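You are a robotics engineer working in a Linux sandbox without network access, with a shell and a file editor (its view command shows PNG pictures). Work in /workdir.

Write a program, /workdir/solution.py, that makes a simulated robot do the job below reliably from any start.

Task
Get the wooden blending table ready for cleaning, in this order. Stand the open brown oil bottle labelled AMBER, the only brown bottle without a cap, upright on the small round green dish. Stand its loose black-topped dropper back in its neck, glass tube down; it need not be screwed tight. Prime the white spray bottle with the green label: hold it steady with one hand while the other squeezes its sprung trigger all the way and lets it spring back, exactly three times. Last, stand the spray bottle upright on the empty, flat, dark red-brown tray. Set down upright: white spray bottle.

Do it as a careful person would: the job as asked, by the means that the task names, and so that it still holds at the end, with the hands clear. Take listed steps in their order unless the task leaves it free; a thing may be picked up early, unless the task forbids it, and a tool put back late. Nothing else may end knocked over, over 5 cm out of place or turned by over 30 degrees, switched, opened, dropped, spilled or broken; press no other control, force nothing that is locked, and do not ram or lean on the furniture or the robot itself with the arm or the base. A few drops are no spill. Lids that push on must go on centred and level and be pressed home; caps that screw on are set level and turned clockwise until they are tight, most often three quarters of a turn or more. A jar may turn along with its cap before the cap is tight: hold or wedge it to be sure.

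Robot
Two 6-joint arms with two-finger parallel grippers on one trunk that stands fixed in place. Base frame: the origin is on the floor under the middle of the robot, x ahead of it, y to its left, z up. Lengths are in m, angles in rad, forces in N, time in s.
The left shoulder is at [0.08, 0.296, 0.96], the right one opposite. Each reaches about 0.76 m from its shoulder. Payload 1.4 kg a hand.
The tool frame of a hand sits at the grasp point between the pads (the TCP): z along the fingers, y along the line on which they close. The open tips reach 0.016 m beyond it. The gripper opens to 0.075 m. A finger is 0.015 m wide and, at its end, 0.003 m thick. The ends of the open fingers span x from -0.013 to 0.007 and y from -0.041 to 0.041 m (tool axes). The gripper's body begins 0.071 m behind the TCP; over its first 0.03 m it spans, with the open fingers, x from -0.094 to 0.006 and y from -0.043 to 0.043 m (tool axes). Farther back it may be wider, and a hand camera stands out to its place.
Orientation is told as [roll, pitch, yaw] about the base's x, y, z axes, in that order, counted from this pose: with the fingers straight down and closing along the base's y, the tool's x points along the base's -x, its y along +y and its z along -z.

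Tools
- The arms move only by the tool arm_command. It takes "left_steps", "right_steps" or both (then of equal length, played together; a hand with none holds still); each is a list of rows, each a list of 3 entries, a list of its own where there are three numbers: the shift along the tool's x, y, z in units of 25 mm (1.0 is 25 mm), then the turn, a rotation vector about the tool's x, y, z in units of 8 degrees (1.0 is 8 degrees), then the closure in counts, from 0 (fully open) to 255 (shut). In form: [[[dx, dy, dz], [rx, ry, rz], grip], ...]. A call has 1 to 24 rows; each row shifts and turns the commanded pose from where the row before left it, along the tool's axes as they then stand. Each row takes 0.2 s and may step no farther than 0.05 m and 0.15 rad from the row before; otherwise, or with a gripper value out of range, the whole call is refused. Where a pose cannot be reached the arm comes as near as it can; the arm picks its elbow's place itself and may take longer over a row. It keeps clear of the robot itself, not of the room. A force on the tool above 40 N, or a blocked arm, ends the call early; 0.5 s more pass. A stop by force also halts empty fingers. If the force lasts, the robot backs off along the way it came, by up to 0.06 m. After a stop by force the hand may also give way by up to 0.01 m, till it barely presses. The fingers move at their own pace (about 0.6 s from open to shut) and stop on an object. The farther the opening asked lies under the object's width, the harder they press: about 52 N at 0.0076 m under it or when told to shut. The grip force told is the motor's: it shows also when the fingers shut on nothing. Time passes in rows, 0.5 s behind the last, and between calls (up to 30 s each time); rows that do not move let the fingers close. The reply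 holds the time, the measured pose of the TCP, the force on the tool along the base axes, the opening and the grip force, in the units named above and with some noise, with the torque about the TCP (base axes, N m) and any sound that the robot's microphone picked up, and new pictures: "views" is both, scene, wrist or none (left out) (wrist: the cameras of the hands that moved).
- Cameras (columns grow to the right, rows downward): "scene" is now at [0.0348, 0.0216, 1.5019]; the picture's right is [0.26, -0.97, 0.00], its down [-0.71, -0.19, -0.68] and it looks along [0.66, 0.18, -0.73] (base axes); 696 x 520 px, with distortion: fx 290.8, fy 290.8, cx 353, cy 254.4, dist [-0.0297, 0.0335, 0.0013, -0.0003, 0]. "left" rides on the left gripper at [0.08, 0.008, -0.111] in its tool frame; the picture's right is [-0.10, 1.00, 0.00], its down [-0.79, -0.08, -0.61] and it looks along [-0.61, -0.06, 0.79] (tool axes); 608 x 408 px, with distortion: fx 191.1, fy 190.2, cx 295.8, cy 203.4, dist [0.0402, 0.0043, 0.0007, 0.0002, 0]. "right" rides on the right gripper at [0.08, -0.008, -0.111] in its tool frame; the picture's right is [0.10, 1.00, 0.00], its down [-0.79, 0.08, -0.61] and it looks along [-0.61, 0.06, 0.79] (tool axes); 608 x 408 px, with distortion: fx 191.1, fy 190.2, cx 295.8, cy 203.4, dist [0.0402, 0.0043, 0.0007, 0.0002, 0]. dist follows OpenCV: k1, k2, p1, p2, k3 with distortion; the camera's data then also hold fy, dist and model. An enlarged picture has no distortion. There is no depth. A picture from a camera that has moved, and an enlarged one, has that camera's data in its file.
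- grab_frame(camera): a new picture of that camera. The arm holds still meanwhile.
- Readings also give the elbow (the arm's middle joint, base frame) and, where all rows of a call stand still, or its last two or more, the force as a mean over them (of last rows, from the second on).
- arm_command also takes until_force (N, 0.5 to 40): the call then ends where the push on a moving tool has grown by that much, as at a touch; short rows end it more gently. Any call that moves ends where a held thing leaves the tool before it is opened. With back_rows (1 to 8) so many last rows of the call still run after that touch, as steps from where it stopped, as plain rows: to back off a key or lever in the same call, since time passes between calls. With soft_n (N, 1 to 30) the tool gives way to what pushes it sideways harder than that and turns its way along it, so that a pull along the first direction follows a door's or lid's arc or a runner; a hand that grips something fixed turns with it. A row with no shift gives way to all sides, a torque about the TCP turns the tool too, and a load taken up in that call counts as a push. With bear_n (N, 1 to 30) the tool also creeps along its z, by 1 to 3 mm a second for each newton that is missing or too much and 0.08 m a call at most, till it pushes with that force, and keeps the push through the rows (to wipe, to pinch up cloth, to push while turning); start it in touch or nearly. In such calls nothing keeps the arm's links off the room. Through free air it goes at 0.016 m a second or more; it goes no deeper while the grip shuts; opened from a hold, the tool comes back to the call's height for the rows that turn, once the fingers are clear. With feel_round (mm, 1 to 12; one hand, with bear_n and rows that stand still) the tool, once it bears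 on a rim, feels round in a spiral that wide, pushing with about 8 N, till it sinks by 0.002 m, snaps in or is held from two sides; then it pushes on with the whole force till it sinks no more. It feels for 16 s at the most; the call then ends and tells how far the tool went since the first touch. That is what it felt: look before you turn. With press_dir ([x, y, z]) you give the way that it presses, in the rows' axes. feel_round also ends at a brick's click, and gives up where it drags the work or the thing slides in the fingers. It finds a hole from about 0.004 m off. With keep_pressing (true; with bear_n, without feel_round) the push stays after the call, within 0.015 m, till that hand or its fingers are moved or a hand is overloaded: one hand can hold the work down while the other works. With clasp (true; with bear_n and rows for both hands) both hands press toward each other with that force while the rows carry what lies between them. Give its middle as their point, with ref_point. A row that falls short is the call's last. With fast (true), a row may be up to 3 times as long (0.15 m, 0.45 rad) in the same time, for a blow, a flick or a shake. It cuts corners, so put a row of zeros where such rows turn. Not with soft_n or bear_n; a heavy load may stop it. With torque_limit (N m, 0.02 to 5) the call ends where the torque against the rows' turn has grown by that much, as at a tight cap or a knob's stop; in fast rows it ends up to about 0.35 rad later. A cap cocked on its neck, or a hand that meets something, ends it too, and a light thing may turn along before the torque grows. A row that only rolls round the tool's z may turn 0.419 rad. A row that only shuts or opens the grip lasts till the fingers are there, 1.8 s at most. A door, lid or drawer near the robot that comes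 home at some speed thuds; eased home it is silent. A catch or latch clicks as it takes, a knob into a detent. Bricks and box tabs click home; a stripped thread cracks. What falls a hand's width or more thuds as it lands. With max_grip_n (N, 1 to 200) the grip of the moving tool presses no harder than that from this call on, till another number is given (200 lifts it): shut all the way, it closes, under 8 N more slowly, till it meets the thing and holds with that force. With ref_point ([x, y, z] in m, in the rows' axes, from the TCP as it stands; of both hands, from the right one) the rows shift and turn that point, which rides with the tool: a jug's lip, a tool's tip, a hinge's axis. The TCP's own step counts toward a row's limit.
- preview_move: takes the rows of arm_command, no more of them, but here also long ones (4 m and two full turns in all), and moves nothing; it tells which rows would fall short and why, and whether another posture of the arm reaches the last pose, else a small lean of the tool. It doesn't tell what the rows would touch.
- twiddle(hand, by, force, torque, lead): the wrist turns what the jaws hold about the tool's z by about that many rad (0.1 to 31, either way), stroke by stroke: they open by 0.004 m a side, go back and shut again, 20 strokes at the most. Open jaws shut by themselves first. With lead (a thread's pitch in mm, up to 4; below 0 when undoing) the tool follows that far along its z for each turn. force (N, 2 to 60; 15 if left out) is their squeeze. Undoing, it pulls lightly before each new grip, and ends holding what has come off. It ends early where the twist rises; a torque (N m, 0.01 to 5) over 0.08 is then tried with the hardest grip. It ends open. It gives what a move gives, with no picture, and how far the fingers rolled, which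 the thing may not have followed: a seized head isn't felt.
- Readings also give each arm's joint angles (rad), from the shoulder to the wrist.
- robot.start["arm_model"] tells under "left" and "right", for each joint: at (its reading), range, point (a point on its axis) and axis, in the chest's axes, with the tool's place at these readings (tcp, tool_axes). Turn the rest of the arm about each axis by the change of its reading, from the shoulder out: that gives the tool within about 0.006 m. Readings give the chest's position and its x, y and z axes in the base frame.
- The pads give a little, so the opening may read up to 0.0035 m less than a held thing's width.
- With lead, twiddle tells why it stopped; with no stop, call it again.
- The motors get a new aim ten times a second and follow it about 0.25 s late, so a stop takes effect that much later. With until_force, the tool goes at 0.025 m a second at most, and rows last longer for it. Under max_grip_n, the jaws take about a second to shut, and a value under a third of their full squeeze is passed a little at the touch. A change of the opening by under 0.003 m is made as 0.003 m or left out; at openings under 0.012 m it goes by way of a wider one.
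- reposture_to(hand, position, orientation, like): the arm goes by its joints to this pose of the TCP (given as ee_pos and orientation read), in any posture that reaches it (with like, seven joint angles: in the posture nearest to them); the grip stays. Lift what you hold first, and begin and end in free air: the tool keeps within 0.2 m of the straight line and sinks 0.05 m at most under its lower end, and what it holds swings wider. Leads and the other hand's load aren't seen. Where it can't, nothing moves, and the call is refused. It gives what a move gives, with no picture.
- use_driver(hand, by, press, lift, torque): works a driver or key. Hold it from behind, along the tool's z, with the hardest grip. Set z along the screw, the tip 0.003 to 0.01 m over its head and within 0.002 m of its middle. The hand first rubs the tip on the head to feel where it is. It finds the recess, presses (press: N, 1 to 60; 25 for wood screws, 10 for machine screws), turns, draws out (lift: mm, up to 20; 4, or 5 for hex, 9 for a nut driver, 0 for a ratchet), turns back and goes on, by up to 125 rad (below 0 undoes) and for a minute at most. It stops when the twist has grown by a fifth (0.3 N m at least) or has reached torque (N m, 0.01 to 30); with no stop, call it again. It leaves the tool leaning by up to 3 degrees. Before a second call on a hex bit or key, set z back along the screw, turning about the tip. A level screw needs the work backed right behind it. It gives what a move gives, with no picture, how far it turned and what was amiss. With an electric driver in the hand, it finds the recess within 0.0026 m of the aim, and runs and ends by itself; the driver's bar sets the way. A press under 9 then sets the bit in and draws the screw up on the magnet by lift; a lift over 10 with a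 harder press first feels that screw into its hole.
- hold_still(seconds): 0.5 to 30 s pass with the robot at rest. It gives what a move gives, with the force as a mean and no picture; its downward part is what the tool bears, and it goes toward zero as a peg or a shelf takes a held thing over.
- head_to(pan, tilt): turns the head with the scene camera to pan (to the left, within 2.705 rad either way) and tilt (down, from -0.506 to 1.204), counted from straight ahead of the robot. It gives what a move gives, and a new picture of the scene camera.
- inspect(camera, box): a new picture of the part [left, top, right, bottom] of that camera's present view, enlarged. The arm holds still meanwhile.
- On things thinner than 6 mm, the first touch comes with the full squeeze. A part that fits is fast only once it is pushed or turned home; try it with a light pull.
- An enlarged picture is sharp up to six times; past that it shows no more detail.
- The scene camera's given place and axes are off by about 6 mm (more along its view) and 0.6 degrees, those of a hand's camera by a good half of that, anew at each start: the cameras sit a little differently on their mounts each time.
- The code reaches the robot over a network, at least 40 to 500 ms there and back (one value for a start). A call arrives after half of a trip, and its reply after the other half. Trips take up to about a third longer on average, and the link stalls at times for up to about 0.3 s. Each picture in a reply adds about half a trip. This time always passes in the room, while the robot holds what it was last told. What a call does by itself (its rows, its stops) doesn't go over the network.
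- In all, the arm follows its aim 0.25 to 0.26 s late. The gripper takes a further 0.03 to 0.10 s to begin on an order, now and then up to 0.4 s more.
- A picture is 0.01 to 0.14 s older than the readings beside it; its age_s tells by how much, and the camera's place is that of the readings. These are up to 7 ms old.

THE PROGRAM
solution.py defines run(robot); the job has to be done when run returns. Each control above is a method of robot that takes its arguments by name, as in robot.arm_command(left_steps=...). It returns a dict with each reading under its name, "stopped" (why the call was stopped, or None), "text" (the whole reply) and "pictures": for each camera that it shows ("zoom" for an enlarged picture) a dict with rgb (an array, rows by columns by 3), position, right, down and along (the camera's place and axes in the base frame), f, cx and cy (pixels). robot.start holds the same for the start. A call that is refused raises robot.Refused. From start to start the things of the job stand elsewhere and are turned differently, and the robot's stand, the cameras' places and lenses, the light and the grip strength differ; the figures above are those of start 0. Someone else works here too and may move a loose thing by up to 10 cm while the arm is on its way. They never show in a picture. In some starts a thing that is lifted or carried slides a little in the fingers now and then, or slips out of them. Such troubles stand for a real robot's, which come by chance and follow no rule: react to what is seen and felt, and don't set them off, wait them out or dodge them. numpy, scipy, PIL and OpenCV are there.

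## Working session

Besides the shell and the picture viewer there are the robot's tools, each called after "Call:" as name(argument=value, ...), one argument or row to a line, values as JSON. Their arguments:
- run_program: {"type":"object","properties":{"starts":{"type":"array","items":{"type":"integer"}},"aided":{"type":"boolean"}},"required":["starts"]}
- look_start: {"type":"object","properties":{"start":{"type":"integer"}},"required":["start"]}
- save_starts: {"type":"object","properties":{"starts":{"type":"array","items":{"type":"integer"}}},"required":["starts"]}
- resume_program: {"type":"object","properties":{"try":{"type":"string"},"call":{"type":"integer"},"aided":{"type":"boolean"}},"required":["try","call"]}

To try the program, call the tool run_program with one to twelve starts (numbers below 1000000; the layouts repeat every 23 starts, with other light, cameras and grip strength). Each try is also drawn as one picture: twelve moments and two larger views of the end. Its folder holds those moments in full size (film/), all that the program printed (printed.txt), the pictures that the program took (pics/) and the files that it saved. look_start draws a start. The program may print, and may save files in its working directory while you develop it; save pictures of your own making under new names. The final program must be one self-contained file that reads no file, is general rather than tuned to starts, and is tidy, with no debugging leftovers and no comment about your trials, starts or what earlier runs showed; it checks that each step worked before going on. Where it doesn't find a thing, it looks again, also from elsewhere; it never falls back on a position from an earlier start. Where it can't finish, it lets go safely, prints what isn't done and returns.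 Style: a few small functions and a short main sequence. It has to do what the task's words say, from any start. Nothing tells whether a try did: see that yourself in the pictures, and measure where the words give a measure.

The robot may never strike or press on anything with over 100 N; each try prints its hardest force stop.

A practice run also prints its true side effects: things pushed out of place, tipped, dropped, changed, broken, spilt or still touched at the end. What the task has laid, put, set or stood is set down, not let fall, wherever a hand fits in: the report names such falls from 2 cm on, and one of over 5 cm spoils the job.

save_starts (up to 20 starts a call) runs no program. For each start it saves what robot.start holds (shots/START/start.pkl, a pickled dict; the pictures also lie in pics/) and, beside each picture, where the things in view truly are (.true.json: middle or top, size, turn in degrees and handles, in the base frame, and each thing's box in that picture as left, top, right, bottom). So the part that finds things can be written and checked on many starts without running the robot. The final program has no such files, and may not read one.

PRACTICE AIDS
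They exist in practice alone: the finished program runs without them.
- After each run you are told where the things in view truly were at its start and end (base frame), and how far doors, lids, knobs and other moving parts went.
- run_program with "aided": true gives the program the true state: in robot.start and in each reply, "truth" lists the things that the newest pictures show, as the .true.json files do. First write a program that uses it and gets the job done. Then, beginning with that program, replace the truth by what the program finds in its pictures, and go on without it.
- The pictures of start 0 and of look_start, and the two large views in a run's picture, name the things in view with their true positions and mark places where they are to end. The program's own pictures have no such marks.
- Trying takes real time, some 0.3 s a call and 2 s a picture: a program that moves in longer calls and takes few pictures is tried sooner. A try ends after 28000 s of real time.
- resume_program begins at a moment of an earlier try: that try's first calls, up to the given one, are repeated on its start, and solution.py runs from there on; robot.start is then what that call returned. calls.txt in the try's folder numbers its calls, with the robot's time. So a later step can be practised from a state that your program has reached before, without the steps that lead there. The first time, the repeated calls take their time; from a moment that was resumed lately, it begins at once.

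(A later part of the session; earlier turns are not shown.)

View /workdir/view/a.png

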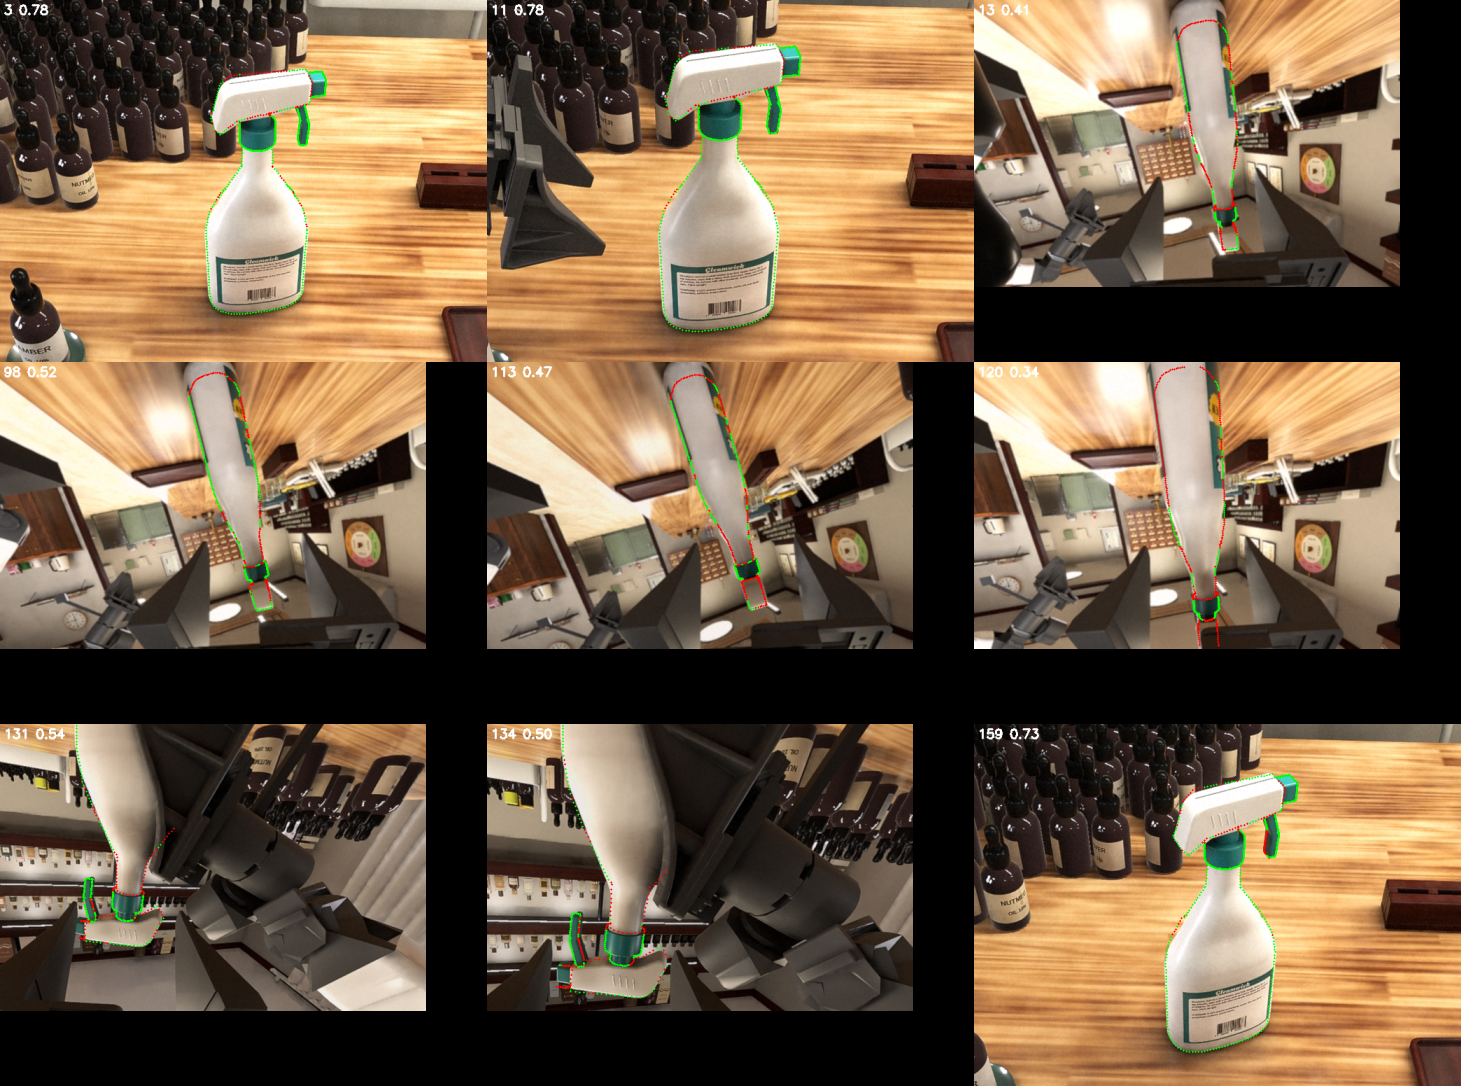

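```bash
cd /workdir && wc -l src/* dev/* && cat dev/build.sh
```

```text
    81 src/10_head.py
   100 src/20_view.py
    54 src/30_shapes.py
   132 src/40_fit.py
    77 src/45_find.py
   114 src/50_arm.py
   172 src/60_plan.py
   122 src/65_bench.py
   200 src/70_moves.py
   237 src/80_main.py
  1289 dev/_lib.py
    23 dev/arm0.py
    44 dev/base.py
     3 dev/build.sh
    19 dev/c2.py
    26 dev/c3.py
    37 dev/calib.py
     9 dev/cm.py
     9 dev/col.py
    30 dev/data.py
    25 dev/e1.py
    25 dev/e2.py
    20 dev/e3.py
    84 dev/e4.py
    46 dev/e5.py
    14 dev/e6.py
    37 dev/e7.py
    40 dev/e8.py
    45 dev/e9.py
     7 dev/ed.py
   116 dev/hook.py
    23 dev/joints.py
    36 dev/manh.py
    16 dev/mont.py
     4 dev/p.sh
    23 dev/prof.py
    27 dev/rect.py
    10 dev/redo.py
    14 dev/res.py
    16 dev/show.py
    13 dev/t1.py
    12 dev/t2.py
    31 dev/t3.py
    21 dev/t4.py
    19 dev/t5.py
     9 dev/v1.py
    11 dev/v2.py
    15 dev/v3.py
     5 dev/v4.py
    13 dev/v5.py
    14 dev/v6.py
    11 dev/v7.py
  3580 total
#!/bin/bash
# build.sh [extra files]: solution.py = src + extras
cd /workdir; cat src/*.py "$@" > solution.py; python -m py_compile solution.py && wc -l solution.py
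```

```bash
cd /workdir && cat src/10_head.py src/20_view.py src/30_shapes.py src/40_fit.py
```

```text
"""Oil bottle onto the dish, dropper into its neck, spray bottle primed and stood on the tray."""
from collections import namedtuple

import cv2
import numpy as np
from scipy.optimize import least_squares
from scipy.spatial.transform import Rotation, Slerp

TABLE = 0.93
UP = np.array([0.0, 0.0, 1.0])
DEG = np.pi / 180


class Setback(Exception):
    """A step did not go as planned."""


# ---------------------------------------------------------------- poses

Pose = namedtuple("Pose", "p R")
FINGERS_DOWN = np.diag([-1.0, 1.0, -1.0])
FINGERS_AHEAD = np.array([[0.0, 0.0, 1.0], [0.0, 1.0, 0.0], [-1.0, 0.0, 0.0]])


def rot(vector):
    return Rotation.from_rotvec(vector).as_matrix()


def rotvec(matrix):
    return Rotation.from_matrix(matrix).as_rotvec()


def unit(v):
    return v / np.linalg.norm(v, axis=-1, keepdims=True)


def level(heading):
    return np.array([np.cos(heading), np.sin(heading), 0.0])


def bearing(v):
    return np.arctan2(v[1], v[0])


def aim(heading, pitch):
    """Tool axes with the fingers pointing along heading, pitch below the horizontal."""
    return rot(UP * heading) @ rot([0, pitch, 0]) @ FINGERS_AHEAD


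def shifted(pose, by):
    return Pose(pose.p + by, pose.R)


def within(frame, pose):
    """The pose as seen from frame."""
    return Pose((pose.p - frame.p) @ frame.R, frame.R.T @ pose.R)


def riding(frame, local):
    """The pose of what lies at local within frame."""
    return Pose(frame.p + frame.R @ local.p, frame.R @ local.R)


def apart(a, b):
    """The distance of two poses as seen from above."""
    return np.linalg.norm((a.p - b.p)[:2])


def lean(pose):
    return np.arccos(pose.R[2, 2].clip(-1, 1))


def paced(way, step):
    """Poses along a way of poses, at most step apart, that start and end gently."""
    turns = Rotation.from_matrix([pose.R for pose in way])
    points = np.array([pose.p for pose in way])
    lengths = np.maximum(np.linalg.norm(np.diff(points, axis=0), axis=1), 0.3 * (turns[1:] * turns[:-1].inv()).magnitude())
    marks = np.r_[0, np.cumsum(lengths + 1e-9)]
    t = np.linspace(0, 1, int(np.ceil(1.5 * marks[-1] / step)) + 1)[1:]
    at = marks[-1] * (t * t * (3 - 2 * t)).clip(0, 1)
    return list(map(Pose, np.stack([np.interp(at, marks, x) for x in points.T], 1), Slerp(marks, turns)(at).as_matrix()))


# ---------------------------------------------------------------- pictures

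class View:
    """A picture with its camera; turn and shift correct the camera's told pose."""

    def __init__(self, picture, turn=np.eye(3), shift=np.zeros(3)):
        self.rgb = picture["rgb"]
        self.size = np.array(self.rgb.shape[1::-1])
        self.position = picture["position"] + shift
        self.axes = np.array([picture[k] for k in ("right", "down", "along")]) @ turn.T
        self.focal = np.array([picture["f"], picture.get("fy", picture["f"])])
        self.centre = np.array([picture["cx"], picture["cy"]])
        self.dist = np.array(picture.get("dist", np.zeros(5)), float)

    def pixels(self, points):
        local = (points - self.position) @ self.axes.T
        xy = local[..., :2] / np.maximum(local[..., 2:], 1e-3)
        r2 = np.minimum((xy * xy).sum(-1, keepdims=True), 5)
        k1, k2, p1, p2, _ = self.dist
        swirl = np.array([p2, p1])
        xy = xy * (1 + k1 * r2 + k2 * r2 * r2 + 2 * (xy @ swirl)[..., None]) + swirl * r2
        return self.centre + self.focal * xy

    def rays(self, pixels):
        xy = (np.reshape(pixels, (-1, 1, 2)) - self.centre) / self.focal
        xy = cv2.undistortPoints(xy, np.eye(3), self.dist).reshape(-1, 2)
        return unit(np.c_[xy, np.ones(len(xy))] @ self.axes)

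    def depth(self, points):
        return (points - self.position) @ self.axes[2]

    def shows(self, pixels):
        return ((pixels >= 0) & (pixels <= self.size - 1)).all(-1)


def sample(image, pixels):
    """The image's values at pixels (any shape by 2), interpolated."""
    flat = pixels.reshape(-1, 2).astype(np.float32)
    padded = np.resize(flat, (len(flat) // 1024 + 1, 1024, 2))
    values = cv2.remap(image, padded, None, cv2.INTER_LINEAR, borderMode=cv2.BORDER_REPLICATE)
    return values.reshape(-1, *image.shape[2:])[:len(flat)].reshape(pixels.shape[:-1] + image.shape[2:])


def ramp(values, zero, one):
    return np.clip((values - zero) / (one - zero), 0, 1)


def table_grid(step):
    x, y = np.meshgrid(np.arange(0.28, 0.86, step), np.arange(-0.56, 0.66, step), indexing="ij")
    return np.stack([x, y, np.full_like(x, TABLE)], -1)


def wood_colour(view):
    """The table top's colour in this view, in a list that is empty if it isn't shown: the reference for all colours."""
    pixels = view.pixels(table_grid(0.01))
    seen = sample(view.rgb, pixels[view.shows(pixels)]).astype(float).reshape(-1, 3)
    wood = seen[(seen[:, 2] < 0.7 * seen[:, 0]) & (seen[:, 1] > 0.55 * seen[:, 0]) & (seen[:, 0] > 90)]
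    return [np.median(wood, 0)] if len(wood) > 30 else []


def colour_maps(view, wood):
    """For each colour class, how well each pixel belongs to it (0 to 1)."""
    rgb = (cv2.GaussianBlur(view.rgb.astype(np.float32), (0, 0), 0.7) / wood * [1, 0.71, 0.45]).astype(np.float32)
    r, g, b = cv2.split(rgb + 0.02)
    green = ramp(g / r, 1.0, 1.12) * ramp(g, 0.12, 0.2) * ramp(b / g, 1.25, 1.1)
    maps = {
        "rgb": rgb,
        "dark": ramp(r, 0.55, 0.35) * (1 - green),
        "black": ramp(r, 0.3, 0.17) * (1 - green),
        "green": green,
        "teal": ramp(g / r, 0.95, 1.15) * ramp(g, 0.07, 0.13) * ramp(b / r, 0.8, 1.0),
        "pale": ramp(b / r, 0.62, 0.76) * ramp(r, 0.4, 0.55) * (1 - green),
        "label": ramp(b / r, 0.53, 0.64) * ramp(r, 0.28, 0.4) * (1 - green),
        "dim": ramp(g, 0.47, 0.35) * ramp(r, 0.12, 0.2) * ramp(g / r, 1.02, 0.92),
    }
    maps["oil"] = np.maximum(maps["dark"], maps["pale"])
    maps["white"] = ramp(b / r, 0.55, 0.68) * ramp(g, 0.12, 0.25)
    return maps


def squaring(view, free):
    """The turn of the view that makes the room's straight edges upright and square."""
    grey = (255 * (cv2.cvtColor(view.rgb, cv2.COLOR_RGB2GRAY) / 255) ** 0.7).astype(np.uint8)
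    ends = cv2.createLineSegmentDetector().detect(grey)[0].reshape(-1, 2, 2)
    length = np.linalg.norm(ends[:, 0] - ends[:, 1], axis=1)
    keep = (length > 12) & (sample(free, ends.mean(1)) > 0)
    a, b = view.rays(ends[keep, 0]), view.rays(ends[keep, 1])
    middle, normal, weight = unit(a + b), unit(np.cross(a, b)), np.sqrt(length[keep].clip(None, 80) / 20)

    def slants(x):
        return normal @ rot(x).T / np.sqrt((1 - (middle @ rot(x).T) ** 2).clip(0.05)) / DEG

    x = np.zeros(3)
    for scale in (5, 3, 2, 1.3, 1, 0.7):
        nearest = np.arange(len(normal)), np.abs(slants(x)).argmin(1)
        trust = weight / (1 + (slants(x)[nearest] / scale) ** 2)
        x = least_squares(lambda x: np.r_[trust * slants(x)[nearest], x / (4 * DEG)], x).x
    return rot(x)


# ---------------------------------------------------------------- the things' shapes
# Convex parts as point clouds; the origin is the middle of the foot, x along the nozzle.

def rings(*levels, power=2):
    """Stacked rings from (half length, half width, height) in mm; a higher power squares them."""
    a = np.arange(0, 360, 7.5) * DEG
    c, s = (np.sign(f) * np.abs(f) ** (2 / power) for f in (np.cos(a), np.sin(a)))
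    return np.vstack([np.c_[x * c, y * s, np.full_like(a, z)] for x, y, z in levels]) / 1000


def turned(*profile):
    return rings(*[(r, r, z) for r, z in profile])


def slab(half, *corners):
    """A plate of the given half thickness with (x, z) corners, in mm."""
    return np.array([(x, y, z) for x, z in corners for y in (-half, half)]) / 1000


SHAPES = {
    "bottle": [("label", turned((22.9, 14.1), (22.9, 54.4))),
               ("dark", turned((20.2, 0), (22.1, 2.5), (22.1, 14.1))),
               ("dark", turned((22.1, 54.4), (22.1, 62), (21.4, 67), (18.4, 72), (13.5, 76), (9.5, 78.5))),
               ("dark", turned((8.9, 78), (8.9, 93)))],
    "dropper": [("black", turned((13.15, 62.4), (13.15, 80.3), (11.6, 82.8))),
                ("black", turned((6.7, 82.8), (6.7, 95))),
                ("black", turned((6.7, 94), (7.5, 101.6), (6.2, 107.4), (2.5, 109.8)))],
    "dish": [("green", turned((39, 8.5), (39, 10)))],
    "tray": [("dim", rings((75, 55, 2), (75, 55, 11), power=16))],
    "spray": [("white", rings((47, 25, 0), *[(51, 29, z) for z in (6, 40, 70, 100)], (47, 27.5, 120), (37, 23.5, 140), power=2.8)),
              ("white", rings((37, 23.5, 140), (24, 18, 160), (17, 15, 172), power=2.3)),
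              ("white", turned((15, 172), (13, 182), (13, 208))),
              ("white", slab(11, (-37, 238), (-20, 238), (43, 248), (44, 268), (-22, 269), (-31, 261))),
              ("white", slab(11, (-40, 231), (-35, 226), (-20, 238), (-37, 238))),
              ("teal", turned((16, 208), (16, 227))),
              ("teal", turned((10.5, 227), (10.5, 238))),
              ("teal", slab(5, (33.5, 245), (39.5, 246), (46, 222), (40, 222))),
              ("teal", slab(5, (40, 222), (46, 222), (44.5, 201), (38.5, 201))),
              ("teal", slab(7, (45, 252), (57, 252), (57, 267), (45, 267)))],
}


def middle_of(shape):
    return np.mean([cloud.mean(0) for _, cloud in shape], 0)


def place(pose, local):
    return pose.p + local @ pose.R.T


def standing(p, yaw=0.0):
    return Pose(np.array([p[0], p[1], TABLE]), rot(UP * yaw))


# ---------------------------------------------------------------- fitting outlines

def uncovered(view, covers):
    """The mask of the pixels that these convex clouds leave free."""
    free = np.ones(view.rgb.shape[:2], np.uint8)
    for cloud in covers:
        if view.depth(cloud).min() > 0.02:
            cv2.fillConvexPoly(free, cv2.convexHull(view.pixels(cloud).astype(np.int32)), 0)
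    return free


class Sight:
    """A view with its colour maps and the mask of its free pixels."""

    def __init__(self, view, wood, covers=()):
        self.view, self.maps, self.free = view, colour_maps(view, wood), uncovered(view, covers)

    def shows(self, pixels):
        return self.view.shows(pixels) & (sample(self.free, pixels) > 0)


def outline(view, shape, pose, count=50):
    """For each part: its colour, and the local points, pixels and outward normals of its visible outline."""
    hulls, toward = [], ((view.position - pose.p) @ pose.R) * [1, 1, 0]
    for colour, cloud in shape:
        pixels = view.pixels(place(pose, cloud)).astype(np.float32)
        near = np.flatnonzero((np.abs(pixels - view.size / 2) < 2 * view.size).all(1))
        if len(near) > 3:
            order = near[cv2.convexHull(pixels[near], returnPoints=False)[:, 0]]
            hulls.append((colour, cloud[order], pixels[order], cloud.mean(0)))
    spacing = min(sum(cv2.arcLength(h[2], True) for h in hulls) / (count * (1 + len(hulls))), 400 / count)
    parts = []
    for colour, corners, hull, _ in hulls:
        sides = np.roll(hull, -1, 0) - hull
        lengths = np.r_[0, np.cumsum(np.linalg.norm(sides, axis=1))]
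        at = np.interp(np.arange(0, lengths[-1], spacing / (4 if colour == "teal" else 1)), lengths, np.arange(len(lengths)))
        k, share = at.astype(int), (at % 1)[:, None]
        local = corners[k] + share * (np.roll(corners, -1, 0) - corners)[k]
        pixels, normals = view.pixels(place(pose, local)), unit(sides[k][:, ::-1] * [1, -1])
        keep = (np.abs(pixels - view.size / 2) < 0.7 * view.size).all(1)
        for other_colour, _, other, middle in hulls:
            if other is not hull:
                beside = np.array([cv2.pointPolygonTest(other, q, False) < 0 for q in pixels + 2 * normals])
                keep &= beside | (((local - middle) @ toward > 0) & (other_colour != colour))
        if keep.any():
            parts.append((colour, local[keep], pixels[keep], normals[keep]))
    return parts


def slide(sight, shape, pose, reach):
    """Score and pose where the outline, slid across the picture by up to reach, best parts colour from ground."""
    view = sight.view
    metres = view.depth(place(pose, middle_of(shape))) / view.focal[0]
    steps = np.linspace(-reach, reach, 21) / metres
    shifts = np.stack(np.meshgrid(steps, steps), -1).reshape(-1, 1, 2)
    gap, contrasts, shown = max(2.0, steps[1] - steps[0]), [], []
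    for colour, _, pixels, normals in outline(view, shape, pose, 25):
        at = pixels + shifts
        contrasts.append(sample(sight.maps[colour], at - gap * normals) - sample(sight.maps[colour], at + gap * normals))
        shown.append(sight.shows(at))
    if not shown:
        return 0.0, pose
    shown = np.hstack(shown)
    score = (np.hstack(contrasts) * shown).mean(1) / shown.mean(1).clip(0.4)
    return score.max(), shifted(pose, shifts[score.argmax(), 0] @ view.axes[:2] * metres)


def edges(sight, shape, pose, width):
    """Outline points, the pixels of the nearby edges, the normals, and how sure each edge is."""
    offsets = np.arange(-np.ceil(2.5 * width) - 3, np.ceil(2.5 * width) + 4)
    found = [(np.zeros((0, 3)), np.zeros((0, 2)), np.zeros((0, 2)), np.zeros(0))]
    for colour, local, pixels, normals in outline(sight.view, shape, pose):
        line = pixels[:, None] + offsets[:, None] * normals[:, None]
        rgb, member = sample(sight.maps["rgb"], line), sample(sight.maps[colour], line)
        change = np.linalg.norm(rgb[:, 4:-2] - rgb[:, 2:-4], axis=2)
        own = member[:, :-6] * (1 - 0.7 * member[:, 6:]) * np.exp(-0.5 * (offsets[3:-3] / width) ** 2)
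        weight = change ** 2 * own + 1e-9
        hit = pixels + normals * (weight @ offsets[3:-3] / weight.sum(1))[:, None]
        sure = (np.minimum(change / 0.1, 1) * own).max(1)
        seen = sight.shows(line[:, 1:-1]).all(1)
        found.append((local[seen], hit[seen], normals[seen], sure[seen]))
    return [np.concatenate(column) for column in zip(*found)]


def tube_line(sight, pose, reach):
    """Like edges, for the middle of the dropper's faint glass tube: a ridge 6 mm wide that runs its whole length."""
    view, cell, half = sight.view, 0.00025, 11
    local = np.outer(np.linspace(0.009, 0.044, 36), UP)
    pixels = view.pixels(place(pose, local))
    normal = unit(pixels[-1] - pixels[0])[::-1] * [1, -1]
    across = normal * (cell * view.focal[0] / view.depth(place(pose, local)))[:, None]
    shifts, slants = np.arange(-int(reach / cell), int(reach / cell) + 1), np.arange(-12, 13)
    wide = shifts[-1] + slants[-1] + half + 2
    line = pixels[:, None] + np.arange(-wide, wide + 1)[:, None] * across[:, None]
    strip = cv2.GaussianBlur(np.log(sample(sight.maps["rgb"], line) + 0.05), (0, 0), 1.2, sigmaY=2)
    steps = (strip[:, 4:] - strip[:, :-4]) * sight.shows(line)[:, 2:-2, None]
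    ridge = -(steps[:, :-2 * half] * steps[:, 2 * half:]).sum(2)
    ridge = np.sign(ridge) * np.tanh(np.sqrt(np.abs(ridge)) / 0.15)
    ways = shifts[:, None, None] + slants[:, None] * np.linspace(-1, 1, len(local))
    scores = ridge[np.arange(len(local)), np.rint(ways).astype(int) + wide - half - 2].mean(2) - 0.001 * slants ** 2
    way = ways[np.unravel_index(scores.argmax(), scores.shape)]
    sure = ramp(scores.max(), 0.15, 0.3) * sight.shows(pixels)
    return local, pixels + way[:, None] * across, np.tile(normal, (len(local), 1)), sure


def fit(sights, shape, guess, spread, start=None, lines=()):
    """The pose that lays the outline on the pictures' edges, and the share of the outline that is confirmed.

    spread: how far the guess may be off, along x, y, z (m) and about them (rad). lines: more edges, with their sights.
    """
    middle, start = middle_of(shape), start or guess

    def pose_of(x):
        R = rot(x[3:]) @ guess.R
        return Pose(place(guess, middle) + x[:3] - R @ middle, R)

    def misses(x):
        pose = pose_of(x)
        off = [sure * ((sight.view.pixels(place(pose, local)) - hit) * normals).sum(1) / 4
               for sight, (local, hit, normals, sure) in found + list(lines)]
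        return np.hstack(off + [x / spread])

    x = np.r_[place(start, middle) - place(guess, middle), rotvec(start.R @ guess.R.T)]
    for width in (8, 6, 4, 3, 2, 2):
        found = [(sight, edges(sight, shape, pose_of(x), width)) for sight in sights]
        sureness = np.hstack([edge[3] for _, edge in found])
        if sureness.sum() < 12:
            return guess, 0.0
        x = least_squares(misses, x, x_scale=np.r_[[0.001] * 3, [0.01] * 3], max_nfev=6).x
    return pose_of(x), float(np.mean(sureness > 0.5))
```

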